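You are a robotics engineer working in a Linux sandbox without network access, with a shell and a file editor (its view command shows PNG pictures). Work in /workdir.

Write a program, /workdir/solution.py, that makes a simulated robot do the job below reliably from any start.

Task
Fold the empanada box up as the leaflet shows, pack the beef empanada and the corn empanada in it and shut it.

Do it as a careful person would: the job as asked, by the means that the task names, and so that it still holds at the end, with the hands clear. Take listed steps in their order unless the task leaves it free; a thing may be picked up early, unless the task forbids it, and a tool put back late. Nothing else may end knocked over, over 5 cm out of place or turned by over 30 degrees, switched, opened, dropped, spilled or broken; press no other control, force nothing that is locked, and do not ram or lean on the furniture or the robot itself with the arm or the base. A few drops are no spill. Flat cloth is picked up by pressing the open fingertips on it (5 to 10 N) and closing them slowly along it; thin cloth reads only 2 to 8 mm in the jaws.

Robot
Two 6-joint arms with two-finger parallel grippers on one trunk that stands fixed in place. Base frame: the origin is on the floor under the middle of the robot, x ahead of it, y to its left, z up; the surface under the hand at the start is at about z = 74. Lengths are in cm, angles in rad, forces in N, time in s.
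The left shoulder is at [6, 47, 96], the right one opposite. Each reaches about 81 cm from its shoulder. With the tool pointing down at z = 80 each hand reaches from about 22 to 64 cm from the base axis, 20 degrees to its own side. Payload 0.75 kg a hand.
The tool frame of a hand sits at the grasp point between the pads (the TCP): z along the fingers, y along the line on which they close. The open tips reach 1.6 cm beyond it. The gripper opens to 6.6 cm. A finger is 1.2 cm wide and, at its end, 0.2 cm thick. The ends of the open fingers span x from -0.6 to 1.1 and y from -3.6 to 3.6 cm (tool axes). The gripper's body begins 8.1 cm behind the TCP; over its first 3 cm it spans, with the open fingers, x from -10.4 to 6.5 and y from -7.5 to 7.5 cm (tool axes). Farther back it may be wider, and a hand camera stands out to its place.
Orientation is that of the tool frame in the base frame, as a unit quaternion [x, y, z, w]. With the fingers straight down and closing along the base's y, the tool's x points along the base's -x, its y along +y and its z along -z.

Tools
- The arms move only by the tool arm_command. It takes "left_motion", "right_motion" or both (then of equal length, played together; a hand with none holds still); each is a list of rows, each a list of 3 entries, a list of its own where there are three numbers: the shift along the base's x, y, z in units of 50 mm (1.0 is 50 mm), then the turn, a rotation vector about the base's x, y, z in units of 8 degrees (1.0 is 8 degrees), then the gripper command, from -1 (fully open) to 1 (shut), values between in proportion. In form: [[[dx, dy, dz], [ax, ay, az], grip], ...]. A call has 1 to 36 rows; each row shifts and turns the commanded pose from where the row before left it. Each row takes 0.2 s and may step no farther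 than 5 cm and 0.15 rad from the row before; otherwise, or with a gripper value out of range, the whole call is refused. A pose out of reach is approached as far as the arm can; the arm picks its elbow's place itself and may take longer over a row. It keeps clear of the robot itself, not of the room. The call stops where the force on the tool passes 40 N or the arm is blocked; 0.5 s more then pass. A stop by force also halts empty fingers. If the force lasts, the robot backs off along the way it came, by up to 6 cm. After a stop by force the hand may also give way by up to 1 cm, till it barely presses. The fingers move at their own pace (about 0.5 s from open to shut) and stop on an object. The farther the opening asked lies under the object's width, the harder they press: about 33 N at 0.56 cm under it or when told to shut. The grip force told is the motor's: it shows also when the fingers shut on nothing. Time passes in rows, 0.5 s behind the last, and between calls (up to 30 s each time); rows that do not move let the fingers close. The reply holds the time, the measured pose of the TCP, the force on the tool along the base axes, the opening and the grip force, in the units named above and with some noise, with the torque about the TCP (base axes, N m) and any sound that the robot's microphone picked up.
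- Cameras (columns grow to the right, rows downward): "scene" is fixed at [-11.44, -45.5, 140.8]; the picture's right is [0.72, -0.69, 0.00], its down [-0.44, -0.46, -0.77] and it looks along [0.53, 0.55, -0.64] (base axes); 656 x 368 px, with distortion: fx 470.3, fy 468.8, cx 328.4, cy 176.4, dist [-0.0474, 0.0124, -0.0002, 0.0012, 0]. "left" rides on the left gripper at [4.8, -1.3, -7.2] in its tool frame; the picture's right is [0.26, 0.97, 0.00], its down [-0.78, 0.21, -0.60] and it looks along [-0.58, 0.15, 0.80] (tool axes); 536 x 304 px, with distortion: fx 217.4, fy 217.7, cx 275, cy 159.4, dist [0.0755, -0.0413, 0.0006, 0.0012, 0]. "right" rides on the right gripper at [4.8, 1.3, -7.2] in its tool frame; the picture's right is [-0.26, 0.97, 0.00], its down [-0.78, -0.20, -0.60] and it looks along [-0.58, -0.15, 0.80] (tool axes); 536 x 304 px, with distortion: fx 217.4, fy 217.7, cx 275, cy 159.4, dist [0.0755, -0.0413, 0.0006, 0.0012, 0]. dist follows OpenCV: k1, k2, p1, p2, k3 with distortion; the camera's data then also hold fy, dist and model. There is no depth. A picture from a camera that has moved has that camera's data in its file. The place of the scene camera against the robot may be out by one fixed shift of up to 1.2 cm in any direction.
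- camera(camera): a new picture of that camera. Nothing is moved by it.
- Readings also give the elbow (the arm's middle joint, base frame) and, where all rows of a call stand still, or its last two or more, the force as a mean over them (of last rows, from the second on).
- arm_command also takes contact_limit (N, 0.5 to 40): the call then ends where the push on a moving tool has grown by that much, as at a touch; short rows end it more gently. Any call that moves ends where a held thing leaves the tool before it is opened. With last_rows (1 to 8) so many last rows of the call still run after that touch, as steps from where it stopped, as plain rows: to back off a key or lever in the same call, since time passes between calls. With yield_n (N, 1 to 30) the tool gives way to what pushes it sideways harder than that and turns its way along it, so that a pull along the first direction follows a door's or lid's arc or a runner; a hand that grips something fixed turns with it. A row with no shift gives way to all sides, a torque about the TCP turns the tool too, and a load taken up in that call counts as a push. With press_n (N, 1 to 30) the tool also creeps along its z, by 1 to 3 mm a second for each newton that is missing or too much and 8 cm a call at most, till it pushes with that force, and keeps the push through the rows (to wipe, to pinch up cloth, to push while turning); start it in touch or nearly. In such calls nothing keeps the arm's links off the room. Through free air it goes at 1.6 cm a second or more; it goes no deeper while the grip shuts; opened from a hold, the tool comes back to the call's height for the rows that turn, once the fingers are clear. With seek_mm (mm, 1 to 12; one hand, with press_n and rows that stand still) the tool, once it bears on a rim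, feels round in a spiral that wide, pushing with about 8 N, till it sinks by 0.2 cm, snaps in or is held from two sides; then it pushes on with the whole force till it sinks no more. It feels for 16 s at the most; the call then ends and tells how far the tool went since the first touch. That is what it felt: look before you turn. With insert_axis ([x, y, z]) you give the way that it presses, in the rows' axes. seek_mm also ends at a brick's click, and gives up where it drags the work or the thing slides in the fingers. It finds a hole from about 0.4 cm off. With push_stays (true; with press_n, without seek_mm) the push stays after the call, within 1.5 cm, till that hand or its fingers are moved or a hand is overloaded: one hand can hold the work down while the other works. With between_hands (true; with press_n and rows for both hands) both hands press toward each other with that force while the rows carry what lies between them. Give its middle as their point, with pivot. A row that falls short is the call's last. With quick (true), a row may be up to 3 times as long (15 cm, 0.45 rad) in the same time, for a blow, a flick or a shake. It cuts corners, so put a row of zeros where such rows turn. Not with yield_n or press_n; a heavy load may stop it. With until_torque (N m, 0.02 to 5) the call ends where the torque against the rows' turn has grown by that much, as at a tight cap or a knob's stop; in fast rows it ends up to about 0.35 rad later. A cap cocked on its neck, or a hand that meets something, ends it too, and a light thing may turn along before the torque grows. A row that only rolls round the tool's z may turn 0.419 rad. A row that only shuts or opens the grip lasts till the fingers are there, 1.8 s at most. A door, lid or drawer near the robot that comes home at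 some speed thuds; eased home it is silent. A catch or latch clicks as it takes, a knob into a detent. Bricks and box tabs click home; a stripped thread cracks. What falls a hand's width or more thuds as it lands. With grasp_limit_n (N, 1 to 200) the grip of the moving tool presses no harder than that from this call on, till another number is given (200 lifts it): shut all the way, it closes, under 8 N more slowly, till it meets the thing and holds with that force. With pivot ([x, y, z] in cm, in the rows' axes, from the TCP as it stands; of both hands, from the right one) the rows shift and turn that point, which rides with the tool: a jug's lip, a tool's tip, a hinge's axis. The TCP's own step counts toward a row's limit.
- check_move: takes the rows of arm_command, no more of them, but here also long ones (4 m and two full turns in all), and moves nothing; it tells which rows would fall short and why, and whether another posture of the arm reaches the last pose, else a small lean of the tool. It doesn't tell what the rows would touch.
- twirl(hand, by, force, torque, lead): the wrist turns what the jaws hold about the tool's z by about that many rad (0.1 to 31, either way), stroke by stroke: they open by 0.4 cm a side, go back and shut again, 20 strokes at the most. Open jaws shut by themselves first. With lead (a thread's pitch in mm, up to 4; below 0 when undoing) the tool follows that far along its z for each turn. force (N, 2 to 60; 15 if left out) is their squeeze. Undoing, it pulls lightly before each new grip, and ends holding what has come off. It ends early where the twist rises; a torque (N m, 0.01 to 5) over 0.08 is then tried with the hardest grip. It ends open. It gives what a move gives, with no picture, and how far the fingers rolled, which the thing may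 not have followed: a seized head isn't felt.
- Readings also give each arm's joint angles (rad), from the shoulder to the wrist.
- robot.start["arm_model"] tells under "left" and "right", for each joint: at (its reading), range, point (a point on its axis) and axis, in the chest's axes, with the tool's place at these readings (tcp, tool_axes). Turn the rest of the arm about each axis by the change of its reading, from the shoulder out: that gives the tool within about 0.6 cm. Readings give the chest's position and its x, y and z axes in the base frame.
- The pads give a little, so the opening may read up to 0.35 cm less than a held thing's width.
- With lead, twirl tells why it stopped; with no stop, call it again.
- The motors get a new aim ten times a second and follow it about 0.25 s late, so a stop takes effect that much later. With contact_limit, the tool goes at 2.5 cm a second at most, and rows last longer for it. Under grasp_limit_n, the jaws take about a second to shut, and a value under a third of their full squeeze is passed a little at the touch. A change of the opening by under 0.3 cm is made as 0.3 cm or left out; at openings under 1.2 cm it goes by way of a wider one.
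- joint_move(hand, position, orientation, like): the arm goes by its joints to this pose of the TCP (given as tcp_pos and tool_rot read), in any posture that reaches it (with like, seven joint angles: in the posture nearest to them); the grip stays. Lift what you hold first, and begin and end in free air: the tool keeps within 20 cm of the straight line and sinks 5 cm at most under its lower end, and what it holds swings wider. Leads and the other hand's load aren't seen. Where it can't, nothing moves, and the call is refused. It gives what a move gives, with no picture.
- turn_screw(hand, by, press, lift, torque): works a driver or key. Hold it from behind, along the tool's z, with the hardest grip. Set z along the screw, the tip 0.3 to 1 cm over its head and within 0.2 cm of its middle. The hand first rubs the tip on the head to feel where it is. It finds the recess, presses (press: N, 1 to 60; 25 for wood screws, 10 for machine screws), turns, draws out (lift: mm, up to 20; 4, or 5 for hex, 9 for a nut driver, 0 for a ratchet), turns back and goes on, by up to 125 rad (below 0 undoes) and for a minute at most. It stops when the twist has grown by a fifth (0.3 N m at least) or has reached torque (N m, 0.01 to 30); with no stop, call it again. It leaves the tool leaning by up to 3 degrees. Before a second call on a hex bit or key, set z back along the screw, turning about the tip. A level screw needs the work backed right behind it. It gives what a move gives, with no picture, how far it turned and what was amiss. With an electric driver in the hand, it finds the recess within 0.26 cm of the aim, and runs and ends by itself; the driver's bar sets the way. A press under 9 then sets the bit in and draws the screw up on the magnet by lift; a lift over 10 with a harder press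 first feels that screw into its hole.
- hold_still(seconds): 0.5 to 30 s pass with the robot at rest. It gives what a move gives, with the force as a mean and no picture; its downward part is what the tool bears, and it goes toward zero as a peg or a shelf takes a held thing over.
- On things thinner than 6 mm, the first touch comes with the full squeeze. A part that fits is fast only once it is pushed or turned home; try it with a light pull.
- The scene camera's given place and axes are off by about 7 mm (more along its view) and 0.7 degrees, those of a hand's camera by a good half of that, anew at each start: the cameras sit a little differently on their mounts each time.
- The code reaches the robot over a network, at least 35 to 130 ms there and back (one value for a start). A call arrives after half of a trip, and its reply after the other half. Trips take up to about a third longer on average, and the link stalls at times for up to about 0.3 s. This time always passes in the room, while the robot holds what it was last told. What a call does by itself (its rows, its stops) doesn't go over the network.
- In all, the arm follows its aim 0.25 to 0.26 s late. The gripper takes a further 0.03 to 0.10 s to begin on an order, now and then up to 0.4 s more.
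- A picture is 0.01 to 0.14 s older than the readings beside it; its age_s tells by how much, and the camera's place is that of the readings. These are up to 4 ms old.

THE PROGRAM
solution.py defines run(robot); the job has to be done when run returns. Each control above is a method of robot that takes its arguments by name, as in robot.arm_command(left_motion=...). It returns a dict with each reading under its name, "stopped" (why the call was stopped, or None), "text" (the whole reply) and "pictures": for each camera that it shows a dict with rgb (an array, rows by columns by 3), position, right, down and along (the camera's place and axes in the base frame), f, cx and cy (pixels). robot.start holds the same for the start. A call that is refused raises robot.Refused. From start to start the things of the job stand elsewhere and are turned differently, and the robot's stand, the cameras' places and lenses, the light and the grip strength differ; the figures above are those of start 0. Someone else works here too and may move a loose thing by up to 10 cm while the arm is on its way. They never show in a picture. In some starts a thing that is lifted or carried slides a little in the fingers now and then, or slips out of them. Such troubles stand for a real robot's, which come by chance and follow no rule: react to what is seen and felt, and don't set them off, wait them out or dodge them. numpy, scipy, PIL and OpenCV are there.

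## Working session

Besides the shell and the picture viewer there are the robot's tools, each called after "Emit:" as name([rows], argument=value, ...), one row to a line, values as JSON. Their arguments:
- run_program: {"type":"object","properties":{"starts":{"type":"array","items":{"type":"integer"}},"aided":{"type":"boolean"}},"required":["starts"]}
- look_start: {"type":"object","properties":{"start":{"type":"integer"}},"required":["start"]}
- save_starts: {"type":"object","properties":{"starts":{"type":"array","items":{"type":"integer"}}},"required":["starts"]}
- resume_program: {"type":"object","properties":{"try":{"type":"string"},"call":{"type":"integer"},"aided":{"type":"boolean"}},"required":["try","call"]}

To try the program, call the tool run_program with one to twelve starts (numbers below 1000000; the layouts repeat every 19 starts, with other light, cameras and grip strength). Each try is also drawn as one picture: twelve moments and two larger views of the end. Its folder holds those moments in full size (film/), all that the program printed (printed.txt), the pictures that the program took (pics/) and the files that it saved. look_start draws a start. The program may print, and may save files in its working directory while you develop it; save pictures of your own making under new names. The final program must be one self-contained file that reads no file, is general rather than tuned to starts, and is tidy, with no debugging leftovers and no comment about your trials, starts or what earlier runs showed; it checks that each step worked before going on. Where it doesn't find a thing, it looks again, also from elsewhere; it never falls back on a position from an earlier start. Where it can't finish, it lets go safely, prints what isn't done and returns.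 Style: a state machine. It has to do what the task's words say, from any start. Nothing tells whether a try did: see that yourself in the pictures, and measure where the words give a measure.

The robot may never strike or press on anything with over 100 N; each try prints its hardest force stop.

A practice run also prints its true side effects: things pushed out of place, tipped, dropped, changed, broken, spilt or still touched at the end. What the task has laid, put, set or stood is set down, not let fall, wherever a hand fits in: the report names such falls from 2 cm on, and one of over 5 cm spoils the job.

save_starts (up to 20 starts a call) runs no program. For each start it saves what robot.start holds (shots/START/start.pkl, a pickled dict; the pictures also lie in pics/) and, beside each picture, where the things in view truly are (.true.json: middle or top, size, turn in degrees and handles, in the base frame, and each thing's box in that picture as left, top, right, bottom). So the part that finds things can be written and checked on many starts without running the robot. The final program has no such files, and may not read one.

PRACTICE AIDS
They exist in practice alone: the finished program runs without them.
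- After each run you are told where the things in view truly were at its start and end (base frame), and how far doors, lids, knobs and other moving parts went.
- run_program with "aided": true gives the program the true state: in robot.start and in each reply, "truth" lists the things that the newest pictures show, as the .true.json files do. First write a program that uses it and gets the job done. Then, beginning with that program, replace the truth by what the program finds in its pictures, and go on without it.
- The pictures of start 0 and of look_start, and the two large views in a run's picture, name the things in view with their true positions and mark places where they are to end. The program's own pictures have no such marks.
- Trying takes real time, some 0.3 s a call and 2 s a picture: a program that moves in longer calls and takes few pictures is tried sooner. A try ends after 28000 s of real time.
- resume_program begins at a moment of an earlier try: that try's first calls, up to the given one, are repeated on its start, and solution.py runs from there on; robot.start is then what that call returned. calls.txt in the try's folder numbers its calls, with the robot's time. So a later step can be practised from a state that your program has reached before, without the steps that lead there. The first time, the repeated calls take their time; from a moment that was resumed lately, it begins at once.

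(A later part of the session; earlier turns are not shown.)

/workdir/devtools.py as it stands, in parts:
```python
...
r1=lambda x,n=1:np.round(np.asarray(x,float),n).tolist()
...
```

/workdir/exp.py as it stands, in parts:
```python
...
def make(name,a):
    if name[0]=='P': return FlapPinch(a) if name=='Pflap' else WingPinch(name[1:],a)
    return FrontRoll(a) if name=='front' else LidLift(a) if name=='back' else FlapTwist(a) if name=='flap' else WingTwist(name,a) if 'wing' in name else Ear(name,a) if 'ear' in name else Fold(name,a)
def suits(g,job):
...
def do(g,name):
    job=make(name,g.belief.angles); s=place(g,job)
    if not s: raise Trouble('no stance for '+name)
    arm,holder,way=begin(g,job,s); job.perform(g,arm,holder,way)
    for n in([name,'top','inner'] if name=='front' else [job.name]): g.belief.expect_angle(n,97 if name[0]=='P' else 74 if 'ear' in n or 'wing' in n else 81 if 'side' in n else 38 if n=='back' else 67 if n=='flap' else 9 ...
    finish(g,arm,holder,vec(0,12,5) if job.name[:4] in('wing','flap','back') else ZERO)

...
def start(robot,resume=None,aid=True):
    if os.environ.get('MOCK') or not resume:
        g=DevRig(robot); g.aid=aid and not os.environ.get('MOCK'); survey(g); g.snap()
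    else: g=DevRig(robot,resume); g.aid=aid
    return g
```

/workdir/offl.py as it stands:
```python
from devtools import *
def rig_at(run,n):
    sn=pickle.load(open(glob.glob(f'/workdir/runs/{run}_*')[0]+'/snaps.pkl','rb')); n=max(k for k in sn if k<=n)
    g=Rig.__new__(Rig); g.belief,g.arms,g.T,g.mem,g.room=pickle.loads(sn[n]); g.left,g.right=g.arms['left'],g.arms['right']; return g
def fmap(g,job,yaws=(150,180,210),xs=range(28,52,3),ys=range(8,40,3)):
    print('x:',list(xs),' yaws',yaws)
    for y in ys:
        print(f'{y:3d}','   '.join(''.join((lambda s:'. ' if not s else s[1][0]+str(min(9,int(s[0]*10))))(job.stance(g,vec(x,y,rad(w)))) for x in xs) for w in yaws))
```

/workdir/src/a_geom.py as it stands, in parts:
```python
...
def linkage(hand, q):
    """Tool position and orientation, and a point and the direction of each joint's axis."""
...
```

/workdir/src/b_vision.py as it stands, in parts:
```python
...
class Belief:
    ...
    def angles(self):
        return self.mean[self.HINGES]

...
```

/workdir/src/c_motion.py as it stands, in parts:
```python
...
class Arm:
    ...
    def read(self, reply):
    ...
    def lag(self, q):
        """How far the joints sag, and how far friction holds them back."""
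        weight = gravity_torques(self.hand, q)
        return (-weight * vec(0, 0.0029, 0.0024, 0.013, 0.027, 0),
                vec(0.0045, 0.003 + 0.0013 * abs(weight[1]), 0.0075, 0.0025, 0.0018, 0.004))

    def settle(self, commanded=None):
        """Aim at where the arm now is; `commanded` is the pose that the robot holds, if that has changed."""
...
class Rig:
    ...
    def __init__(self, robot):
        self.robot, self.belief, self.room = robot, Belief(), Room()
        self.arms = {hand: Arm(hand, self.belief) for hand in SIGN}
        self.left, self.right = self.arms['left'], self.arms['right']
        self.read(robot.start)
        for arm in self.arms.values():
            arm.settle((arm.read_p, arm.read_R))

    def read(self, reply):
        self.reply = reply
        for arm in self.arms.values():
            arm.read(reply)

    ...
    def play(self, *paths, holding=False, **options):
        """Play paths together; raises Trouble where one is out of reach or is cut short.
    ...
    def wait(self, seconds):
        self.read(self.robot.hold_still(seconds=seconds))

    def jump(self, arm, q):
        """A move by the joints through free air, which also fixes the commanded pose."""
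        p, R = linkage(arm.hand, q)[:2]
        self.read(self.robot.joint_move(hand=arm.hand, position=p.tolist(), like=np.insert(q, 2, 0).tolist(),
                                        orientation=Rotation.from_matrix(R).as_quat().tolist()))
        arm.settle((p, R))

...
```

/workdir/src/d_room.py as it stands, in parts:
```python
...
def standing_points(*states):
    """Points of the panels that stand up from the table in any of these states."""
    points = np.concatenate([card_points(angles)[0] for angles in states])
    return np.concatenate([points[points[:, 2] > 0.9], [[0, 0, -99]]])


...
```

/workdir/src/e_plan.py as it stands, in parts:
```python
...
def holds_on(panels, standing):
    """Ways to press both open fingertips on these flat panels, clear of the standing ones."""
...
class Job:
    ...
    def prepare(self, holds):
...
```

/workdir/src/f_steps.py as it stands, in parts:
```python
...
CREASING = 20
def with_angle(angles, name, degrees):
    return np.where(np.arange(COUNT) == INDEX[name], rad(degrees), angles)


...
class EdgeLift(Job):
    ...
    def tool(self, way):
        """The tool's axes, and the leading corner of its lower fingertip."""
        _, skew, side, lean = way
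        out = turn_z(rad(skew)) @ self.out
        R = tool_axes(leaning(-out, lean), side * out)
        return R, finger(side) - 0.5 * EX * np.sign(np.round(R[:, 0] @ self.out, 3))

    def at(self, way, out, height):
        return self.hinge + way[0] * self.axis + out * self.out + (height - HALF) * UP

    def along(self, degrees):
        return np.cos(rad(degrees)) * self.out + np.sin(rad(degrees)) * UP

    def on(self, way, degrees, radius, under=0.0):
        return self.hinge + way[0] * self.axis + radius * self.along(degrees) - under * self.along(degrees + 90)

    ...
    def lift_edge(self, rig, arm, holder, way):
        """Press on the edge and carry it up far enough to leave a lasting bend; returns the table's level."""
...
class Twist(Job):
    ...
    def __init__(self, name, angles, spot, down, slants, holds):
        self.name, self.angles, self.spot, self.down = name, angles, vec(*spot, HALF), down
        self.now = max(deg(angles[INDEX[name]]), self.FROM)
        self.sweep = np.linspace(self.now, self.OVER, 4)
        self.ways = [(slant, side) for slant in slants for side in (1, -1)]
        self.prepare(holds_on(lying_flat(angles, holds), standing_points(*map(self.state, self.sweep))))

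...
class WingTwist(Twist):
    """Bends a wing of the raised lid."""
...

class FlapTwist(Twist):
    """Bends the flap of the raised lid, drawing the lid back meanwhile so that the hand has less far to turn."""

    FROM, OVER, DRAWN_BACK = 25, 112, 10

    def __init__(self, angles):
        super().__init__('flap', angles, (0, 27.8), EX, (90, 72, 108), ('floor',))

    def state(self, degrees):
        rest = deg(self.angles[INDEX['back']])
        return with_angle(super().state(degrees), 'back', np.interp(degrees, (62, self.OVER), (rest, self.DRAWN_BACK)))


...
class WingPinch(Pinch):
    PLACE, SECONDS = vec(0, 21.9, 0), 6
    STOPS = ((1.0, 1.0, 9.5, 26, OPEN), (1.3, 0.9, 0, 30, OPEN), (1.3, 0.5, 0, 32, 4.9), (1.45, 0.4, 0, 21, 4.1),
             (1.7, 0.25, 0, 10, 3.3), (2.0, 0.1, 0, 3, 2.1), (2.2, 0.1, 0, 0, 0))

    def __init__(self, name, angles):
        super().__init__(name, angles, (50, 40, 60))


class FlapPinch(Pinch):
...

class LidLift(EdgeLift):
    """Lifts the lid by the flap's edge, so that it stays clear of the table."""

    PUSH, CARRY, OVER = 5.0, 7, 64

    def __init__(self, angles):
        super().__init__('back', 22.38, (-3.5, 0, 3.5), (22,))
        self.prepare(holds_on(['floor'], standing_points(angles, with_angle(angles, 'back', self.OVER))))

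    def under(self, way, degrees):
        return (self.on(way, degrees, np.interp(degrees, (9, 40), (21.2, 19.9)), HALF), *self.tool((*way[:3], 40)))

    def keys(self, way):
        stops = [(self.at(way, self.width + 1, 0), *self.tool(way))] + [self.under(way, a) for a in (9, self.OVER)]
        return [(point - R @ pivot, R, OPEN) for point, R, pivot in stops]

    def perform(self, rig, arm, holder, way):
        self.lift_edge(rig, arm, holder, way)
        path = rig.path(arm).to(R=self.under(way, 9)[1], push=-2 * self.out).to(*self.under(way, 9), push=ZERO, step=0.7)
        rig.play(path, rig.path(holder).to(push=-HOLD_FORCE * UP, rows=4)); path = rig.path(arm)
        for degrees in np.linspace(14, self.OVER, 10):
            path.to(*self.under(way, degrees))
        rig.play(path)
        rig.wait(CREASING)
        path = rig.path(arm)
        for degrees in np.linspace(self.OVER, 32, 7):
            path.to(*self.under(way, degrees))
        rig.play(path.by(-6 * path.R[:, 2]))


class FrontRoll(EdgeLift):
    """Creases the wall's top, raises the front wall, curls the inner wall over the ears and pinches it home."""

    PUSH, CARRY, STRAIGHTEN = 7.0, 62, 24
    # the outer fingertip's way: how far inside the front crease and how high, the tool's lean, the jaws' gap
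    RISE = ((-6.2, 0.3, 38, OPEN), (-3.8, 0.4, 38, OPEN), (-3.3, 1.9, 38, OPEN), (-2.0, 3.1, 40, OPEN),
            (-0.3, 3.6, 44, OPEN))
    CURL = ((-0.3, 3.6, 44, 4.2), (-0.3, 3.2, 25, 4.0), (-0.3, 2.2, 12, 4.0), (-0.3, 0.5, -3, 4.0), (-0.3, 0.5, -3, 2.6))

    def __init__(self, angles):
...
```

```bash
cd /workdir && ./ll 300 | grep -v 'finish\|begin\|move_box'
```

```text
/workdir/runs/043_start0
232 JUMP left [0.011, 0.005, -0.031, -0.06, 0.02, 0.066]
233 JUMP right [0.004, 0.023, -0.069, 0.014, 0.078, -0.001]
JOB back 1.00 right (-3.5, 0, -1, 22) hold [-3.3, 2.1, 0.3] -18 [-0.3, -0.0, -1.0]
241 look r ok 87/103 d[0.18, -0.02],-0.0 err[0.3, -0.0],0 | 38.2,23.4,-178 Fl=0.7 Ef-=90 | 
242 touch_down |r e[0.02,0.09,-0.02] 0.4 F[3,3,6] | 38.2,23.4,-178 
243 lift_edge |r e[0.06,-0.14,-0.06] 0.5 F[1,7,-3] |l e[0.17,-0.41,-0.16] 0.6 F[0,-2,27] | 38.2,23.4,-178 B=2.6 L=4.6
244 perform |r e[-0.22,1.06,-0.63] 1.2 F[8,11,2] |l e[0.16,-0.43,-0.16] 0.7 F[1,-3,26] | 38.2,23.4,-178 B=2.8 L=5.1
245 perform |r e[0.03,-0.05,-0.04] 0.3 F[8,9,-1] | 38.2,23.4,-178 B=0 L=0
246 wait 38.2,23.4,-178 
247 perform |r e[-0.05,0.03,0.04] 0.3 F[-6,-6,-1] | 38.2,23.4,-178 
252 look l ok 260/270 d[0.1, 0.29],0.3 err[0.4, 0.3],1 | 38.2,23.4,-178  | 
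                                       ~~^^^^^
  File "/workdir/exp.py", line 37, in do
    if not s: raise Trouble('no stance for '+name)
              ^^^^^^^^^^^^^^^^^^^^^^^^^^^^^^^^^^^^
sol.Trouble: no stance for wing+
```

```bash
cd /workdir
python3 - <<'EOF'
s=open('src/f_steps.py').read()
a=s.index('class LidLift(EdgeLift):'); b=s.index('class FrontRoll(EdgeLift):')
new='''class LidLift(EdgeLift):
    """Lifts the lid by the flap's edge and creases it, so that it stands up."""

    PUSH, CARRY, OVER = 5.0, 32, 115

    def __init__(self, angles):
        super().__init__('lid', 17.88, (-3.5, 0, 3.5), (22,), (0,))
        self.prepare(holds_on(['floor'], standing_points(angles, with_angle(angles, 'lid', self.OVER))))

    def under(self, way, degrees):
        radius, lean = np.interp(degrees, (self.CARRY, 55, self.OVER), (self.width, 16.2, 15.6)), np.interp(degrees, (self.CARRY, 55), (22, 40))
        return (self.on(way, degrees, radius, HALF), *self.tool((*way[:3], lean)))

    def keys(self, way):
        stops = [(self.at(way, self.width + 1, 0), *self.tool(way))] + [self.under(way, a) for a in (32, 75, self.OVER)]
        return [(point - R @ pivot, R, OPEN) for point, R, pivot in stops]

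    def perform(self, rig, arm, holder, way):
        self.lift_edge(rig, arm, holder, way)
        path = rig.path(arm)
        for degrees in (36, 40, 45, 50, 55):
            path.to(*self.under(way, degrees), push=-np.interp(degrees, (32, 55), (4, 0)) * self.along(degrees))
        rig.play(path, rig.path(holder).to(push=-HOLD_FORCE * UP, rows=4))
        for a, b in ((55, 75), (75, 95), (95, self.OVER)):
            path = rig.path(arm)
            for degrees in np.linspace(a, b, 5)[1:]:
                path.to(*self.under(way, degrees))
            rig.play(path)
        rig.wait(CREASING)
        for a, b in ((self.OVER, 85), (85, 65), (65, 50), (50, 36)):
            path = rig.path(arm)
            for degrees in np.linspace(a, b, 5)[1:]:
                path.to(self.on(way, degrees, 15.8, HALF))
            rig.play(path)
            rig.wait(3)
        rig.play(rig.path(arm).by(-6 * path.R[:, 2]))


'''
open('src/f_steps.py','w').write(s[:a]+new+s[b:])
s=open('exp.py').read()
s=s.replace("name=='back'","name=='lid'").replace("38 if n=='back'","65 if n=='lid'").replace("('wing','flap','back')","('wing','flap','lid')")
open('exp.py','w').write(s)
EOF
cat > /tmp/m1.py <<'EOF'
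import sys; sys.path.insert(0,'/workdir')
from offl import *
g=rig_at('041',218)
a=np.zeros(COUNT)
for n,v in dict(front=90,top=85,inner=95).items(): a[INDEX[n]]=rad(v)
for e in '+-':
    for n,v in {'side':89,'front ear':90,'back ear':72}.items(): a[INDEX[n+e]]=rad(v)
for job in (LidLift(a),):
    print(type(job).__name__,job.name,len(job.holds),'together',job.together.max().round(2)); fmap(g,job,(0,150,180,210),range(28,50,4),range(8,38,4))
EOF
python3 /tmp/m1.py
cat > solution.py <<'EOF'
import sys; sys.path.insert(0,'/workdir')
from exp import *
def run(robot):
    g=start(robot,('042',232))
    for a in g.arms.values(): g.jump(a,a.aim_q)
    for n in('lid',): do(g,n)
EOF
```

```text
LidLift lid 11 together 1.27
x: [28, 32, 36, 40, 44, 48]  yaws (0, 150, 180, 210)
  8 l6l9l6. . .    . . . . . .    r2. . . . r0   r4r6r9r9r6. 
 12 l6l0. . . .    . . . . r0r4   . . . . r3.    r4r6r9r9. . 
 16 . . . . . .    . . . r2r6r9   r2. . . . .    r4r9r9. . . 
 20 . . . . . .    . . . r8. .    r6r6r2. . .    r5. . . . . 
 24 . . . . . .    . . . . . .    r6r9. . . .    . . . . . . 
 28 . . . . . .    . . . . . .    . . . . . .    . . . . . . 
 32 . . . . . .    . . . . . .    . . . . . .    . . . . . . 
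 36 . . . . . .    . . . . . .    . . . . . .    . . . . . . 
```

Emit:
resume_program(try="042_start0", call=232, aided=true)

```text
start 0: the program ran to its end; ended at 882 s after 38 calls; force stops 0; side effects: none; picture: runs/044_start0/film.png
truly, at the start (base frame, cm): empanada box middle [41.8, 21.8, 74.1], turned 164.0 degrees; beef empanada middle [34.4, -21.6, 76.1], turned 32.0 degrees; empanada box inside top [41.7, 21.7, 74.3], turned 164.0 degrees; corn empanada middle [38.7, -30.7, 76.1], turned 17.0 degrees; serving board middle [36.5, -26.1, 74.4], turned 25.0 degrees; empanada box lid flap middle [34.0, -5.3, 74.1], turned to 0.0 degrees (shut 90.0, open 0.0); empanada box left lid wing middle [45.4, 0.4, 74.1], turned to 0.0 degrees (shut 90.0, open 0.0); empanada box lid middle [36.5, 3.3, 74.1], turned to 0.0 degrees (shut 90.0, open 0.0); empanada box right back ear middle [29.1, 15.2, 74.1], turned to 0.0 degrees (shut 90.0, open 0.0); empanada box back wall middle [39.1, 12.3, 74.1], turned to -0.0 degrees (shut 90.0, open 0.0); empanada box right lid wing middle [27.3, 5.6, 74.1], turned to 0.0 degrees (shut 90.0, open 0.0); empanada box right side middle [31.8, 24.7, 74.1], turned to 0.0 degrees (shut 90.0, open 0.0); empanada box left back ear middle [49.1, 9.5, 74.1], turned to 0.0 degrees (shut 90.0, open 0.0); empanada box left side middle [51.8, 19.0, 74.1], turned to 0.0 degrees (shut 90.0, open 0.0); empanada box front wall middle [44.5, 31.4, 74.1], turned to -0.0 degrees (shut 90.0, open 0.0); empanada box right front ear middle [34.6, 34.5, 74.1], turned to -0.0 degrees (shut 90.0, open 0.0)
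truly, at the end (base frame, cm): empanada box middle [33.6, 23.1, 74.2], turned -178.0 degrees; beef empanada middle [34.4, -21.6, 76.1], turned 32.0 degrees; empanada box inside top [33.6, 22.9, 74.3], turned -178.0 degrees; corn empanada middle [38.7, -30.7, 76.1], turned 17.0 degrees; empanada box right side middle [25.4, 22.8, 76.4], turned to 89.2 degrees (shut 90.0, open 0.0); empanada box right back ear middle [28.0, 14.3, 76.4], turned to 61.9 degrees (shut 90.0, open 0.0); empanada box wall top middle [33.3, 30.4, 78.7], turned to 81.4 degrees (shut 90.0, open 0.0); empanada box lid flap middle [34.4, 1.6, 87.0], turned to 34.5 degrees (shut 90.0, open 0.0); empanada box right lid wing middle [24.8, 5.8, 79.9], turned to 0.1 degrees (shut 90.0, open 0.0); empanada box lid middle [34.2, 6.3, 79.7], turned to 50.4 degrees (shut 90.0, open 0.0); empanada box inner wall middle [33.4, 30.0, 76.5], turned to 97.6 degrees (shut 90.0, open 0.0); empanada box left back ear middle [39.6, 15.2, 76.4], turned to 71.9 degrees (shut 90.0, open 0.0); empanada box front wall middle [33.3, 30.7, 76.4], turned to 89.4 degrees (shut 90.0, open 0.0); empanada box back wall middle [34.0, 13.1, 74.2], turned to -0.0 degrees (shut 90.0, open 0.0); empanada box left side middle [41.8, 23.4, 76.4], turned to 89.8 degrees (shut 90.0, open 0.0); empanada box left lid wing middle [43.6, 6.5, 79.9], turned to 0.2 degrees (shut 90.0, open 0.0)
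truly, parts that move: empanada box lid flap turns from 90 (shut) to 0 (open) degrees: 0 at the start, 0 to 65 on the way, 34.5 at the end; empanada box left lid wing turns from 90 (shut) to 0 (open) degrees: 0 at the start, 0 to 0.2 on the way, 0.2 at the end; empanada box lid turns from 90 (shut) to 0 (open) degrees: 0 at the start, 0 to 102.8 on the way, 50.4 at the end; empanada box right back ear turns from 90 (shut) to 0 (open) degrees: 0 at the start, 0 to 61.9 on the way, 61.9 at the end; empanada box back wall turns from 90 (shut) to 0 (open) degrees: -0 at the start, -0 to 2.1 on the way, -0 at the end; empanada box right lid wing turns from 90 (shut) to 0 (open) degrees: 0 at the start, 0 to 0.1 on the way, 0.1 at the end; empanada box right side turns from 90 (shut) to 0 (open) degrees: 0 at the start, 0 to 89.2 on the way, 89.2 at the end; empanada box left back ear turns from 90 (shut) to 0 (open) degrees: 0 at the start, 0 to 71.9 on the way, 71.9 at the end
```

```bash
cd /workdir && ./ll 300 | grep -v 'finish\|begin\|move_box'
```

```text
/workdir/runs/044_start0
232 JUMP left [0.011, 0.005, -0.031, -0.06, 0.02, 0.066]
233 JUMP right [0.004, 0.022, -0.068, 0.014, 0.078, -0.002]
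MOVE left [8.2, 3.5, 1.8] False [38.3, 23.4, 182.3] -> [33.8, 23.4, 182.3] 4
237 look l ok 31/27 d[0.15, 0.04],-0.2 err[0.2, 0.0],0 | 38.2,23.4,-178 F=89 T=81 I=98 S+=89 S-=90 Ef+=90 Eb+=62 Eb-=72 | 
243 look l ok 201/212 d[-0.18, -0.3],-0.2 err[0.1, -0.0],0 | 33.5,23.1,-178 Fl=0.7 | 
JOB lid 1.00 right (3.5, 0, 1, 22) hold [-0.0, -0.8, 0.3] -18 [0.2, 0.3, -1.0]
248 look r ok 129/136 d[0.26, 0.02],-0.4 err[0.4, 0.0],-0 | 33.5,23.1,-178 Ef-=90 | 
249 touch_down |r e[-0.01,0.08,-0.03] 0.2 F[1,4,7] | 33.5,23.1,-178 
251 lift_edge |r e[0.06,-0.19,0.23] 0.9 F[1,9,1] |l e[0.24,-0.39,-0.12] 0.5 F[3,-4,28] | 33.5,23.1,-178 L=31 Fl=4.0
252 perform |r e[0.01,0.14,0.34] 0.3 F[2,2,5] |l e[0.23,-0.38,-0.12] 0.5 F[5,-3,28] | 33.6,23.1,-178 L=44 Fl=57
253 perform |r e[-0.08,0.23,0.22] 0.4 F[5,7,2] | 33.6,23.1,-178 B=0.5 L=61 Fl=65
254 perform |r e[-0.05,-0.07,0.54] 1.0 F[4,9,2] | 33.6,23.1,-178 B=0 L=82
255 perform |r e[-0.04,-0.28,0.88] 1.1 F[5,10,1] | 33.6,23.1,-178 L=102 Fl=64
256 wait 33.6,23.1,-178 L=103 Fl=63
257 perform |r e[-0.07,-0.06,0.37] 0.8 F[-4,-7,1] | 33.6,23.1,-178 L=80 Fl=38
258 wait 33.6,23.1,-178 
259 perform |r e[-0.09,-0.04,0.21] 0.5 F[-4,-6,-1] | 33.6,23.1,-178 L=61 Fl=36
260 wait 33.6,23.1,-178 L=60
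261 perform |r e[-0.04,-0.11,0.18] 0.4 F[-4,-6,-1] | 33.6,23.1,-178 L=55 Fl=35
262 wait 33.6,23.1,-178 
263 perform |r e[-0.01,0.06,0.2] 0.2 F[-0,-1,2] | 33.6,23.1,-178 L=52
264 wait 33.6,23.1,-178 
265 perform |r e[-0.14,-0,0.17] 0.5 F[-2,-4,-1] | 33.6,23.1,-178 L=50 Fl=34
270 look l ok 215/197 d[-0.15, 0.2],0.7 err[0.1, 0.2],0 | 33.6,23.1,-178  | 
```

```bash
cd /workdir
python3 - <<'EOF'
s=open('src/f_steps.py').read()
a=s.index('class FlapTwist(Twist):'); b=s.index('class LidLift(EdgeLift):')
t=s[a:b].replace("'back'","'lid'").replace("(50, 40, 60)","(60, 70)").replace("25, 112, 10","25, 112, 14")
s=s[:a]+t+s[b:]
s=s.replace("self.now = max(deg(angles[INDEX[name]]), self.FROM)","self.now = max(deg(angles[INDEX[name]]), self.FROM)")
open('src/f_steps.py','w').write(s)
EOF
cat > solution.py <<'EOF'
import sys; sys.path.insert(0,'/workdir')
from exp import *
def run(robot):
    g=start(robot,('044',270))
    for a in g.arms.values(): g.jump(a,a.aim_q)
    for n in('wing+','Pwing+','wing-','Pwing-'): do(g,n)
EOF
cat > /tmp/m1.py <<'EOF'
import sys; sys.path.insert(0,'/workdir')
from offl import *
g=rig_at('044',270)
b=g.belief.angles; print(r1(deg(b))); w=with_angle(with_angle(b,'wing+',76),'wing-',76); f=with_angle(w,'flap',68)
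for job in (WingTwist('wing+',b),WingTwist('wing-',b),WingPinch('wing+',w),WingPinch('wing-',w),FlapTwist(w),FlapPinch(f)):
    print(type(job).__name__,job.name,len(job.holds),'together',job.together.max().round(2)); fmap(g,job,(0,150,180,210),range(28,50,4),range(8,30,4))
EOF
python3 /tmp/m1.py
```

```text
[0.0, 89.1, 80.8, 97.6, 0.0, 50.9, 34.5, 90.3, 89.6, 62.2, 0.1, 88.1, 89.6, 71.9, 0.3]
WingTwist wing+ 114 together 1.3
x: [28, 32, 36, 40, 44, 48]  yaws (0, 150, 180, 210)
  8 l9l9l9l7. .    . . . . r4r9   . . r8r9r9r9   r4r4r7r9. . 
 12 l6l9l3. . .    . . . . r4r9   . . r8r9r9r9   r3r2r8. . . 
 16 l4. . . . .    . . . . r4r9   . . r7r9r9r7   r6r5. . . . 
 20 . . . . . .    . . . . r4.    . . r7r9r0.    r6. . . . . 
 24 . . . . . .    . . . . . .    . . r7. . .    . . . . . . 
 28 . . . . . .    . . . . . .    . . . . . .    . . . . . . 
WingTwist wing- 114 together 1.3
x: [28, 32, 36, 40, 44, 48]  yaws (0, 150, 180, 210)
  8 . . l3l7. .    r5r9r9r9r9r9   r9r9r9. . .    . . . . . . 
 12 . . l3. . .    r5r9r9r9r9r9   r9r9. . . .    . . . . . . 
 16 . . . . . .    r5r9r9r9r9r9   r9r1. . . .    . . . . . . 
 20 . . . . . .    r5r9r9r9r9.    r2. . . . .    . . . . . . 
 24 . . . . . .    r5r9r9r7. .    . . . . . .    . . . . . . 
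 28 . . . . . .    r5r6. . . .    . . . . . .    . . . . . . 
WingPinch wing+ 111 together 1.36
x: [28, 32, 36, 40, 44, 48]  yaws (0, 150, 180, 210)
  8 l9l9l9l7. .    . . r9r5r3r4   r4r9r9r9r9r9   r9r9r9r9r9r9
 12 l6l9l3. . .    . . r9r9r7r7   r4r9r9r9r9r9   r9r9r9r9r9. 
 16 l4. . . . .    . . r9r9r9r9   r4r9r9r9r9r9   r9r9r9r9r1. 
 20 . . . . . .    . . r9r9r9r9   r4r9r9r9r9r9   r9r9r9r5. . 
 24 . . . . . .    . . r9r9r9r9   r4r9r9r9r9r9   r9r9r4. . . 
 28 . . . . . .    . . r3r9r7.    r4r9r9r9r9.    r9. . . . . 
WingPinch wing- 111 together 1.36
x: [28, 32, 36, 40, 44, 48]  yaws (0, 150, 180, 210)
  8 l4l9l9l7. .    r0r1r6r9r9r9   r9r9r9r9r9r9   r9r6. . . . 
 12 l4l9l3. . .    r1r1r4r9r9r9   r9r9r9r9r9r0   r9. . . . . 
 16 l4. . . . .    r4r3r5r9r9r9   r9r9r9r9r8.    . . . . . . 
 20 . . . . . .    r8r7r8r9r9r9   r9r9r9r9. .    . . . . . . 
 24 . . . . . .    r9r9r9r9r9r9   r9r9r9. . .    . . . . . . 
 28 . . . . . .    r9r9r9r9r9.    r9r3. . . .    . . . . . . 
FlapTwist flap 115 together 1.2
x: [28, 32, 36, 40, 44, 48]  yaws (0, 150, 180, 210)
  8 l9l9l9l7. .    . r0r9r9r9r8   r9r5. r0r9r9   r5r9r8r9r9. 
 12 l6l9l3. . .    . r0r9r9r7.    r9r9r8r7r9r6   r9r9r9r9. . 
 16 l4. . . . .    . r0r9r1. .    r9r9r9r9r1.    r9r9r9. . . 
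 20 . . . . . .    . r0. . . .    r2r7r2. . .    r9r2. . . . 
 24 . . . . . .    . . . . . .    . . . . . .    . . . . . . 
 28 . . . . . .    . . . . . .    . . . . . .    . . . . . . 
FlapPinch flap 115 together 1.31
x: [28, 32, 36, 40, 44, 48]  yaws (0, 150, 180, 210)
  8 l9l9l9l7. .    . . . . . .    r9r9r9r9r9r9   r9r9r9r9. . 
 12 l6l9l3. . .    . . . . . .    r9r9r9r9r9r9   r9r9r9. . . 
 16 l4. . . . .    . . . . . r1   r9r9r9r9r9r9   r9r9r9. . . 
 20 . . . . . .    . r2r0. r1r6   r9r9r9r9r9r9   r9r9. . . . 
 24 . . . . . .    . r2r7r7r9r9   r9r9r9r9r9r9   r9. . . . . 
 28 . . . . . .    . r2r9r9r9r9   r9r9r9r9r9r3   . . . . . . 
```

Emit:
resume_program(try="044_start0", call=270, aided=true)

```text
start 0: the program ran to its end; ended at 1141 s after 90 calls; force stops 0; side effects: none; picture: runs/045_start0/film.png
truly, at the start (base frame, cm): empanada box middle [41.8, 21.8, 74.1], turned 164.0 degrees; beef empanada middle [34.4, -21.6, 76.1], turned 32.0 degrees; empanada box inside top [41.7, 21.7, 74.3], turned 164.0 degrees; corn empanada middle [38.7, -30.7, 76.1], turned 17.0 degrees; serving board middle [36.5, -26.1, 74.4], turned 25.0 degrees; empanada box lid flap middle [34.0, -5.3, 74.1], turned to 0.0 degrees (shut 90.0, open 0.0); empanada box left lid wing middle [45.4, 0.4, 74.1], turned to 0.0 degrees (shut 90.0, open 0.0); empanada box lid middle [36.5, 3.3, 74.1], turned to 0.0 degrees (shut 90.0, open 0.0); empanada box right back ear middle [29.1, 15.2, 74.1], turned to 0.0 degrees (shut 90.0, open 0.0); empanada box back wall middle [39.1, 12.3, 74.1], turned to -0.0 degrees (shut 90.0, open 0.0); empanada box right lid wing middle [27.3, 5.6, 74.1], turned to 0.0 degrees (shut 90.0, open 0.0); empanada box right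 side middle [31.8, 24.7, 74.1], turned to 0.0 degrees (shut 90.0, open 0.0); empanada box left back ear middle [49.1, 9.5, 74.1], turned to 0.0 degrees (shut 90.0, open 0.0); empanada box left side middle [51.8, 19.0, 74.1], turned to 0.0 degrees (shut 90.0, open 0.0); empanada box front wall middle [44.5, 31.4, 74.1], turned to -0.0 degrees (shut 90.0, open 0.0); empanada box right front ear middle [34.6, 34.5, 74.1], turned to -0.0 degrees (shut 90.0, open 0.0)
truly, at the end (base frame, cm): empanada box middle [33.5, 18.5, 74.1], turned 164.0 degrees; beef empanada middle [34.4, -21.6, 76.1], turned 32.0 degrees; empanada box inside top [33.5, 18.3, 74.3], turned 164.0 degrees; corn empanada middle [38.7, -30.7, 76.1], turned 17.0 degrees; empanada box right lid wing middle [21.5, 6.3, 81.2], turned to 75.4 degrees (shut 90.0, open 0.0); empanada box right back ear middle [25.5, 11.9, 76.4], turned to 62.0 degrees (shut 90.0, open 0.0); empanada box lid flap middle [27.8, -1.4, 87.7], turned to 19.2 degrees (shut 90.0, open 0.0); empanada box right side middle [25.7, 20.7, 76.4], turned to 89.7 degrees (shut 90.0, open 0.0); empanada box lid middle [29.0, 2.9, 80.1], turned to 55.7 degrees (shut 90.0, open 0.0); empanada box wall top middle [35.5, 25.5, 78.7], turned to 81.5 degrees (shut 90.0, open 0.0); empanada box back wall middle [30.8, 8.9, 74.1], turned to -0.0 degrees (shut 90.0, open 0.0); empanada box left back ear middle [36.8, 9.1, 76.4], turned to 71.8 degrees (shut 90.0, open 0.0); empanada box left lid wing middle [37.2, 1.8, 81.2], turned to 75.2 degrees (shut 90.0, open 0.0); empanada box inner wall middle [35.4, 25.2, 76.5], turned to 97.5 degrees (shut 90.0, open 0.0); empanada box front wall middle [35.6, 25.8, 76.4], turned to 89.4 degrees (shut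 90.0, open 0.0); empanada box left side middle [41.4, 16.2, 76.4], turned to 89.7 degrees (shut 90.0, open 0.0)
truly, parts that move: empanada box lid flap turns from 90 (shut) to 0 (open) degrees: 0 at the start, 0 to 65 on the way, 19.2 at the end; empanada box left lid wing turns from 90 (shut) to 0 (open) degrees: 0 at the start, 0 to 126.7 on the way, 75.2 at the end; empanada box lid turns from 90 (shut) to 0 (open) degrees: 0 at the start, 0 to 102.8 on the way, 55.7 at the end; empanada box right back ear turns from 90 (shut) to 0 (open) degrees: 0 at the start, 0 to 62 on the way, 62 at the end; empanada box back wall turns from 90 (shut) to 0 (open) degrees: -0 at the start, -0.2 to 6.1 on the way, -0 at the end; empanada box right lid wing turns from 90 (shut) to 0 (open) degrees: 0 at the start, 0 to 127 on the way, 75.4 at the end; empanada box right side turns from 90 (shut) to 0 (open) degrees: 0 at the start, 0 to 89.7 on the way, 89.7 at the end; empanada box left back ear turns from 90 (shut) to 0 (open) degrees: 0 at the start, 0 to 71.9 on the way, 71.8 at the end
```

```bash
cd /workdir && ./ll 300 | grep -v 'finish\|begin\|move_box'
```

```text
/workdir/runs/045_start0
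270 JUMP left [-0.002, -0.002, 0.005, -0.001, -0.0, 0.0]
271 JUMP right [-0.006, 0.003, -0.001, 0.001, 0.001, -0.01]
MOVE left [8.2, 3.5, 1.8] False [33.7, 23.3, 182.5] -> [36.7, 23.3, 182.5] 3
275 look l ok 32/44 d[0.21, -0.13],0.1 err[0.3, 0.1],1 | 33.6,23.1,-178 F=89 T=81 I=98 L=50 Fl=34 S+=89 S-=90 Ef+=90 Eb+=62 Eb-=72 | 
281 look l ok 144/162 d[-0.13, -0.21],0.2 err[0.1, -0.0],1 | 36.5,23.1,-178  | 
JOB wing+ 1.00 right (33, -1) hold [-0.0, 2.1, 0.3] 5 [0.1, 0.0, -1.0]
287 look r ok 168/173 d[0.23, 0.36],0.2 err[0.3, 0.4],1 | 36.5,23.1,-178  | 
288 perform |r e[-0.05,-0,0.08] 0.2 F[1,4,2] o0.21/33 | 36.5,23.1,-178 L=52 W+=31
289 perform |r e[0.14,0.1,0.03] 1.5 F[9,10,0] o0.18/33 | 36.5,23.1,-178 Fl=10 W+=126
290 wait 36.6,23.1,-177 Fl=8 W+=127
291 perform |r e[0.01,0.04,0.12] 0.3 F[-1,-1,-2] o2.99/0 | 36.6,23.1,-177 L=51 Fl=19 W+=75
296 look l ok 194/179 d[-0.16, -0.13],0.4 err[0.1, 0.2],0 | 36.6,23.1,-177  | 
JOB wing+ 1.00 right (60, 1) hold [-0.0, 5.0, 0.3] 5 [-0.0, -0.1, -1.0]
301 look r ok 162/201 d[0.4, 0.11],-0.1 err[0.5, 0.4],0 | 36.6,23.0,-177  | 
302 perform |r e[0.24,0.18,-0.15] 0.3 F[3,4,0] o4.89/0 | 36.6,23.0,-177 B=0.5 L=61
303 STOP at key 2 stopped in row 3 (right hand): the held thing left the tool; the commanded pose is now the measured one 36.5,23.0,-176 B=1.5 L=60 Fl=20 W+=94
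304 perform |r e[0.17,-0.1,0.19] 1.0 F[7,7,-0] o4.0/29 | 36.6,22.9,-175 B=1.8 L=61
305 perform |r e[0.46,-0.31,0.57] 0.4 F[6,8,-0] o3.72/20 | 36.6,22.9,-175 B=5.3 L=57 W+=105
306 perform |r e[0.71,-0.63,0.71] 0.9 F[1,-2,1] o3.51/26 | 36.6,22.9,-175 B=4.5 L=58 W+=112
307 perform |r e[0.79,-1.12,1.22] 1.6 F[-4,-9,-4] o3.41/29 | 36.6,22.9,-175 B=5.2 L=55 W+=116
308 wait 36.6,22.9,-175 B=6 L=54 W+=117
309 perform |r e[-0.25,-0.64,1.55] 2.1 F[-5,-7,-1] o4.99/0 | 36.6,22.9,-175 B=0.9 L=61 W+=75
310 perform |r e[-0.3,-0.56,1.48] 2.2 F[-4,-5,-0] o4.99/0 | 36.6,22.8,-175 B=0 L=56
311 JUMP right [-0.001, -0.017, -0.04, 0.015, 0.037, -0.022]
315 JUMP left [-0.002, 0.027, -0.043, 0.018, 0.034, 0.002]
319 look l ok 183/167 d[-0.4, -0.37],2.3 err[-0.0, 0.3],0 | 36.7,22.8,-175  | S+~95
MOVE left [8.2, -3.5, 1.8] False [36.7, 23.1, 185.3] -> [33.7, 19.1, 165.3] 3
322 look l BAD 16/14 d[0.0, 0.0],0.0 err[-0.0, 0.3],0 | 36.7,22.8,-175  | 
328 look l ok 115/124 d[-0.18, -0.26],0.3 err[0.1, 0.0],1 | 33.4,18.8,165  | 
JOB wing- 1.00 right (33, 1) hold [-0.0, -3.7, 0.3] 5 [-0.0, -0.1, -1.0]
333 look r ok 79/83 d[0.12, 0.03],0.1 err[0.2, 0.0],1 | 33.4,18.8,165  | 
334 perform |r e[0.1,0.06,0.03] 0.4 F[1,2,4] o0.18/33 | 33.4,18.8,166 L=57 W-=31
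335 perform |r e[-0.34,0.11,0.05] 0.9 F[-2,-8,-2] o0.18/33 | 33.4,18.8,166 B=0.6 L=56 Fl=10 W-=126
336 wait 33.4,18.7,166 B=3.2 L=53 Fl=9 W-=127
337 perform |r e[0.14,0.29,-1.04] 0.9 F[2,4,-2] o2.99/0 | 33.4,18.7,166 B=0 L=56 Fl=19 W-=75
342 look l ok 164/144 d[0.08, 0.1],0.4 err[0.3, 0.2],0 | 33.4,18.7,166  | 
JOB wing- 1.00 right (60, 1) hold [-0.0, 5.0, 0.3] 5 [-0.0, -0.1, -1.0]
347 look r ok 55/47 d[-0.02, -0.21],-0.4 err[0.2, 0.0],-0 | 33.5,18.7,166 T=82 | 
348 perform |r e[-0.23,-0.03,0.08] 0.5 F[-4,-7,-2] o4.89/0 | 33.5,18.7,166 L=59
349 perform |r e[-0.56,0.01,0.28] 0.7 F[-4,-7,-1] o4.19/3 | 33.5,18.7,166 B=1.6 L=57 W-=89
350 perform |r e[-0.82,-0.13,0.42] 1.3 F[-5,-10,-2] o3.74/25 | 33.5,18.7,166 B=2.5 L=56 W-=103
351 perform |r e[-1.03,-0.28,0.6] 1.8 F[-7,-11,-3] o3.54/25 | 33.5,18.6,165 B=2.7 L=55 W-=111
352 perform |r e[-0.69,-0.44,0.84] 1.8 F[-4,-11,-2] o3.38/28 | 33.5,18.5,164 B=0.7 W-=119
353 wait 33.5,18.4,164 B=0.6 W-=120
354 perform |r e[-0.06,-0.11,0.19] 0.4 F[-1,-5,-1] o4.97/0 | 33.5,18.4,164 B=0 L=57 W-=75
355 perform |r e[-0.1,-0.19,0.16] 0.5 F[-2,-5,-1] o4.97/0 | 33.5,18.4,164 L=56
360 look l ok 157/143 d[0.05, -0.06],-1.4 err[0.2, 0.2],0 | 33.5,18.5,164  | 
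```

```bash
cd /workdir
python3 - <<'EOF'
s=open('src/f_steps.py').read()
s=s.replace('''    STOPS = ((1.0, 1.0, 9.5, 26, OPEN), (1.3, 0.9, 0, 30, OPEN), (1.3, 0.5, 0, 32, 4.9), (1.45, 0.4, 0, 21, 4.1),
             (1.7, 0.25, 0, 10, 3.3), (2.0, 0.1, 0, 3, 2.1), (2.2, 0.1, 0, 0, 0))''','''    STOPS = ((1.8, 1.2, 9.5, 30, OPEN), (2.0, 1.0, 0, 30, OPEN), (3.0, 0.55, 0, 46, 5.9), (3.0, 0.45, 0, 37, 4.9),
             (3.0, 0.35, 0, 27, 4.1), (3.0, 0.2, 0, 15, 3.2), (3.0, 0.1, 0, 4, 2.2), (3.0, 0.1, 0, 0, 0))''')
open('src/f_steps.py','w').write(s)
s=open('src/c_motion.py').read()
s=s.replace("""                arm.settle((arm.read_p, arm.read_R))
            if holding""","""                arm.settle(linkage(arm.hand, arm.q + arm.lag(arm.q)[0])[:2])
            if holding""")
open('src/c_motion.py','w').write(s)
EOF
cat > solution.py <<'EOF'
import sys; sys.path.insert(0,'/workdir')
from exp import *
def run(robot):
    g=start(robot,('045',360))
    for a in g.arms.values(): g.jump(a,a.aim_q)
    for n in('Pwing-','Pwing+','flap','Pflap'): do(g,n)
EOF
```

```text
(no output)
```

Emit:
resume_program(try="045_start0", call=360, aided=true)

```text
start 0: the program crashed; ended at 1273 s after 50 calls; force stops 0; side effects: ebox is still touched; ebox flap is still touched; picture: runs/046_start0/film.png
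truly, at the start (base frame, cm): empanada box middle [41.8, 21.8, 74.1], turned 164.0 degrees; beef empanada middle [34.4, -21.6, 76.1], turned 32.0 degrees; empanada box inside top [41.7, 21.7, 74.3], turned 164.0 degrees; corn empanada middle [38.7, -30.7, 76.1], turned 17.0 degrees; serving board middle [36.5, -26.1, 74.4], turned 25.0 degrees; empanada box lid flap middle [34.0, -5.3, 74.1], turned to 0.0 degrees (shut 90.0, open 0.0); empanada box left lid wing middle [45.4, 0.4, 74.1], turned to 0.0 degrees (shut 90.0, open 0.0); empanada box lid middle [36.5, 3.3, 74.1], turned to 0.0 degrees (shut 90.0, open 0.0); empanada box right back ear middle [29.1, 15.2, 74.1], turned to 0.0 degrees (shut 90.0, open 0.0); empanada box back wall middle [39.1, 12.3, 74.1], turned to -0.0 degrees (shut 90.0, open 0.0); empanada box right lid wing middle [27.3, 5.6, 74.1], turned to 0.0 degrees (shut 90.0, open 0.0); empanada box right side middle [31.8, 24.7, 74.1], turned to 0.0 degrees (shut 90.0, open 0.0); empanada box left back ear middle [49.1, 9.5, 74.1], turned to 0.0 degrees (shut 90.0, open 0.0); empanada box left side middle [51.8, 19.0, 74.1], turned to 0.0 degrees (shut 90.0, open 0.0); empanada box front wall middle [44.5, 31.4, 74.1], turned to -0.0 degrees (shut 90.0, open 0.0); empanada box right front ear middle [34.6, 34.5, 74.1], turned to -0.0 degrees (shut 90.0, open 0.0)
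truly, at the end (base frame, cm): empanada box middle [33.5, 18.1, 74.1], turned 167.0 degrees; beef empanada middle [34.4, -21.6, 76.1], turned 32.0 degrees; empanada box inside top [33.4, 17.9, 74.3], turned 167.0 degrees; corn empanada middle [38.7, -30.7, 76.1], turned 17.0 degrees; empanada box lid flap middle [27.7, -6.2, 79.0], turned to 112.2 degrees (shut 90.0, open 0.0); empanada box left side middle [41.4, 16.2, 76.4], turned to 89.7 degrees (shut 90.0, open 0.0); empanada box lid middle [29.1, -0.5, 75.8], turned to 13.5 degrees (shut 90.0, open 0.0); empanada box left back ear middle [37.2, 8.9, 76.4], turned to 71.8 degrees (shut 90.0, open 0.0); empanada box back wall middle [31.2, 8.4, 74.1], turned to 0.0 degrees (shut 90.0, open 0.0); empanada box inner wall middle [35.1, 24.9, 76.5], turned to 97.5 degrees (shut 90.0, open 0.0); empanada box left lid wing middle [36.3, -2.1, 77.5], turned to 101.8 degrees (shut 90.0, open 0.0); empanada box right lid wing middle [22.0, 1.3, 77.5], turned to 102.0 degrees (shut 90.0, open 0.0); empanada box front wall middle [35.2, 25.6, 76.4], turned to 89.4 degrees (shut 90.0, open 0.0); empanada box wall top middle [35.1, 25.3, 78.7], turned to 81.5 degrees (shut 90.0, open 0.0); empanada box right back ear middle [25.8, 11.2, 76.4], turned to 62.0 degrees (shut 90.0, open 0.0); empanada box right side middle [25.5, 20.0, 76.4], turned to 89.7 degrees (shut 90.0, open 0.0)
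truly, parts that move: empanada box lid flap turns from 90 (shut) to 0 (open) degrees: 0 at the start, 0 to 112.2 on the way, 112.2 at the end; empanada box left lid wing turns from 90 (shut) to 0 (open) degrees: 0 at the start, 0 to 172 on the way, 101.8 at the end; empanada box lid turns from 90 (shut) to 0 (open) degrees: 0 at the start, 0 to 64 on the way, 13.5 at the end; empanada box right back ear turns from 90 (shut) to 0 (open) degrees: 0 at the start, 0 to 62 on the way, 62 at the end; empanada box back wall turns from 90 (shut) to 0 (open) degrees: -0 at the start, -0.2 to 6.1 on the way, 0 at the end; empanada box right lid wing turns from 90 (shut) to 0 (open) degrees: 0 at the start, 0 to 172 on the way, 102 at the end; empanada box right side turns from 90 (shut) to 0 (open) degrees: 0 at the start, 0 to 89.7 on the way, 89.7 at the end; empanada box left back ear turns from 90 (shut) to 0 (open) degrees: 0 at the start, 0 to 71.9 on the way, 71.8 at the end
Traceback (most recent call last):
  File "solution.py", line 6, in run
    for n in('Pwing-','Pwing+','flap','Pflap'): do(g,n)
                                                ~~^^^^^
  File "/workdir/exp.py", line 38, in do
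    arm,holder,way=begin(g,job,s); job.perform(g,arm,holder,way)
                                   ~~~~~~~~~~~^^^^^^^^^^^^^^^^^^
  File "/workdir/src/f_steps.py", line 231, in perform
    rig.play(path.by(-5 * path.R[:, 2], step=1.5))
    ~~~~~~~~^^^^^^^^^^^^^^^^^^^^^^^^^^^^^^^^^^^^^^
  File "/workdir/devtools.py", line 58, in play
    if err: raise err
            ^^^^^^^^^
  File "/workdir/devtools.py", line 49, in play
    try: super().play(*paths,**kw)
         ~~~~~~~~~~~~^^^^^^^^^^^^^
  File "/workdir/src/c_motion.py", line 165, in play
    raise Trouble(f'out of the {arm.hand} arm\'s reach')
sol.Trouble: out of the right arm's reach
```

```bash
cd /workdir && ./ll 300 | grep -v 'finish\|begin\|move_box\|look . ok'
```

```text
/workdir/runs/046_start0
360 JUMP left [0.001, -0.008, 0.008, -0.001, 0.0, -0.002]
361 JUMP right [0.003, 0.002, 0.003, -0.001, -0.003, 0.008]
JOB wing- 1.00 right (60, 1) hold [-0.0, 5.0, 0.3] 5 [-0.0, -0.1, -1.0]
368 perform |r e[-0.15,-0.2,0.11] 0.5 F[-3,-6,-2] o5.88/0 | 33.5,18.4,164 B=0.7 L=60
369 perform |r e[-0.49,-0.08,0.13] 0.9 F[-4,-6,-2] o4.89/1 | 33.5,18.4,164 B=1.0 L=61 W-=95
370 perform |r e[-0.95,0.02,0.08] 1.0 F[-4,-6,-3] o4.11/0 | 33.5,18.4,164 B=0 W-=108
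371 perform |r e[-1.36,0.1,0.19] 1.7 F[-5,-5,-2] o3.2/1 | 33.5,18.4,164 L=59 W-=120
372 perform |r e[-1.36,0.04,0.2] 1.7 F[-6,-5,1] o2.34/1 | 33.5,18.4,164 W-=137
373 perform |r e[-1.28,-0.09,0.28] 1.6 F[-5,-7,0] o0.57/8 | 33.5,18.4,164 B=0.6 L=58 W-=172
374 wait 33.5,18.4,164 B=1.6 L=57
375 perform |r e[-0.09,-0.2,0.11] 0.3 F[-2,-7,-2] o5.02/0 | 33.5,18.4,164 B=0.6 L=56 W-=102
376 perform |r e[-0.19,-0.27,0.18] 0.6 F[-2,-5,-0] o5.02/0 | 33.5,18.4,164 
JOB wing+ 1.00 right (60, 1) hold [-0.0, 5.0, 0.3] 5 [-0.0, -0.1, -1.0]
387 perform |r e[0.36,-0.18,0.2] 0.7 F[1,-4,-0] o5.93/1 | 33.5,18.4,164 B=1.0 L=63
388 STOP at key 2 stopped in row 3 (right hand): the held thing left the tool; the commanded pose is now the measured one 33.4,18.3,165 B=0 L=64 W+=99
389 perform |r e[-0.07,-0.09,0.15] 0.4 F[0,2,1] o4.99/1 | 33.4,18.3,166 W+=97
390 STOP at key 2 stopped in row 3 (right hand): the held thing left the tool; the commanded pose is now the measured one 33.4,18.2,166 W+=105
391 perform |r e[0.66,0.07,-0.18] 0.8 F[2,-7,-2] o4.11/1 | 33.4,18.2,167 L=63 W+=100
392 perform |r e[0.99,-0.07,-0.03] 1.4 F[3,-6,-2] o3.12/0 | 33.4,18.1,167 L=64 W+=123
393 perform |r e[1.01,-0.05,-0.11] 1.5 F[2,-4,-2] o2.18/2 | 33.4,18.1,167 W+=142
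394 perform |r e[1,0.01,-0.15] 1.7 F[2,-3,-0] o0.47/32 | 33.4,18.1,167 L=61 Fl=12 W+=172
395 wait 33.4,18.1,167 L=60 Fl=14
396 perform |r e[-0.06,0.04,-0.15] 0.4 F[1,-6,-1] o4.99/0 | 33.4,18.1,167 B=0.6 L=57 Fl=19 W+=102
397 perform |r e[-0.07,-0.01,-0.27] 0.3 F[-2,-5,-2] o4.99/0 | 33.4,18.1,167 B=0 L=56
JOB flap 0.87 right (108, 1) hold [-3.3, 2.1, 0.3] 5 [0.1, 0.0, -1.0]
408 perform |r e[-0.19,0.22,-0.35] 0.8 F[1,1,1] o0.18/33 | 33.5,18.1,167 L=54 Fl=27
409 perform |r e[-0.18,0.26,0.03] 0.7 F[0,-2,2] o0.18/33 | 33.5,18.1,167 L=15 Fl=111
410 wait 33.5,18.1,167 L=14 Fl=112
410 perform |r e[-0.17,0.37,-0.26] 1.0 F[1,-0,2] o0.18/33 | 33.5,18.1,167  TROUBLE out of the right arm's reach
    try: super().play(*paths,**kw)
         ~~~~~~~~~~~~^^^^^^^^^^^^^
  File "/workdir/src/c_motion.py", line 165, in play
    raise Trouble(f'out of the {arm.hand} arm\'s reach')
sol.Trouble: out of the right arm's reach
```

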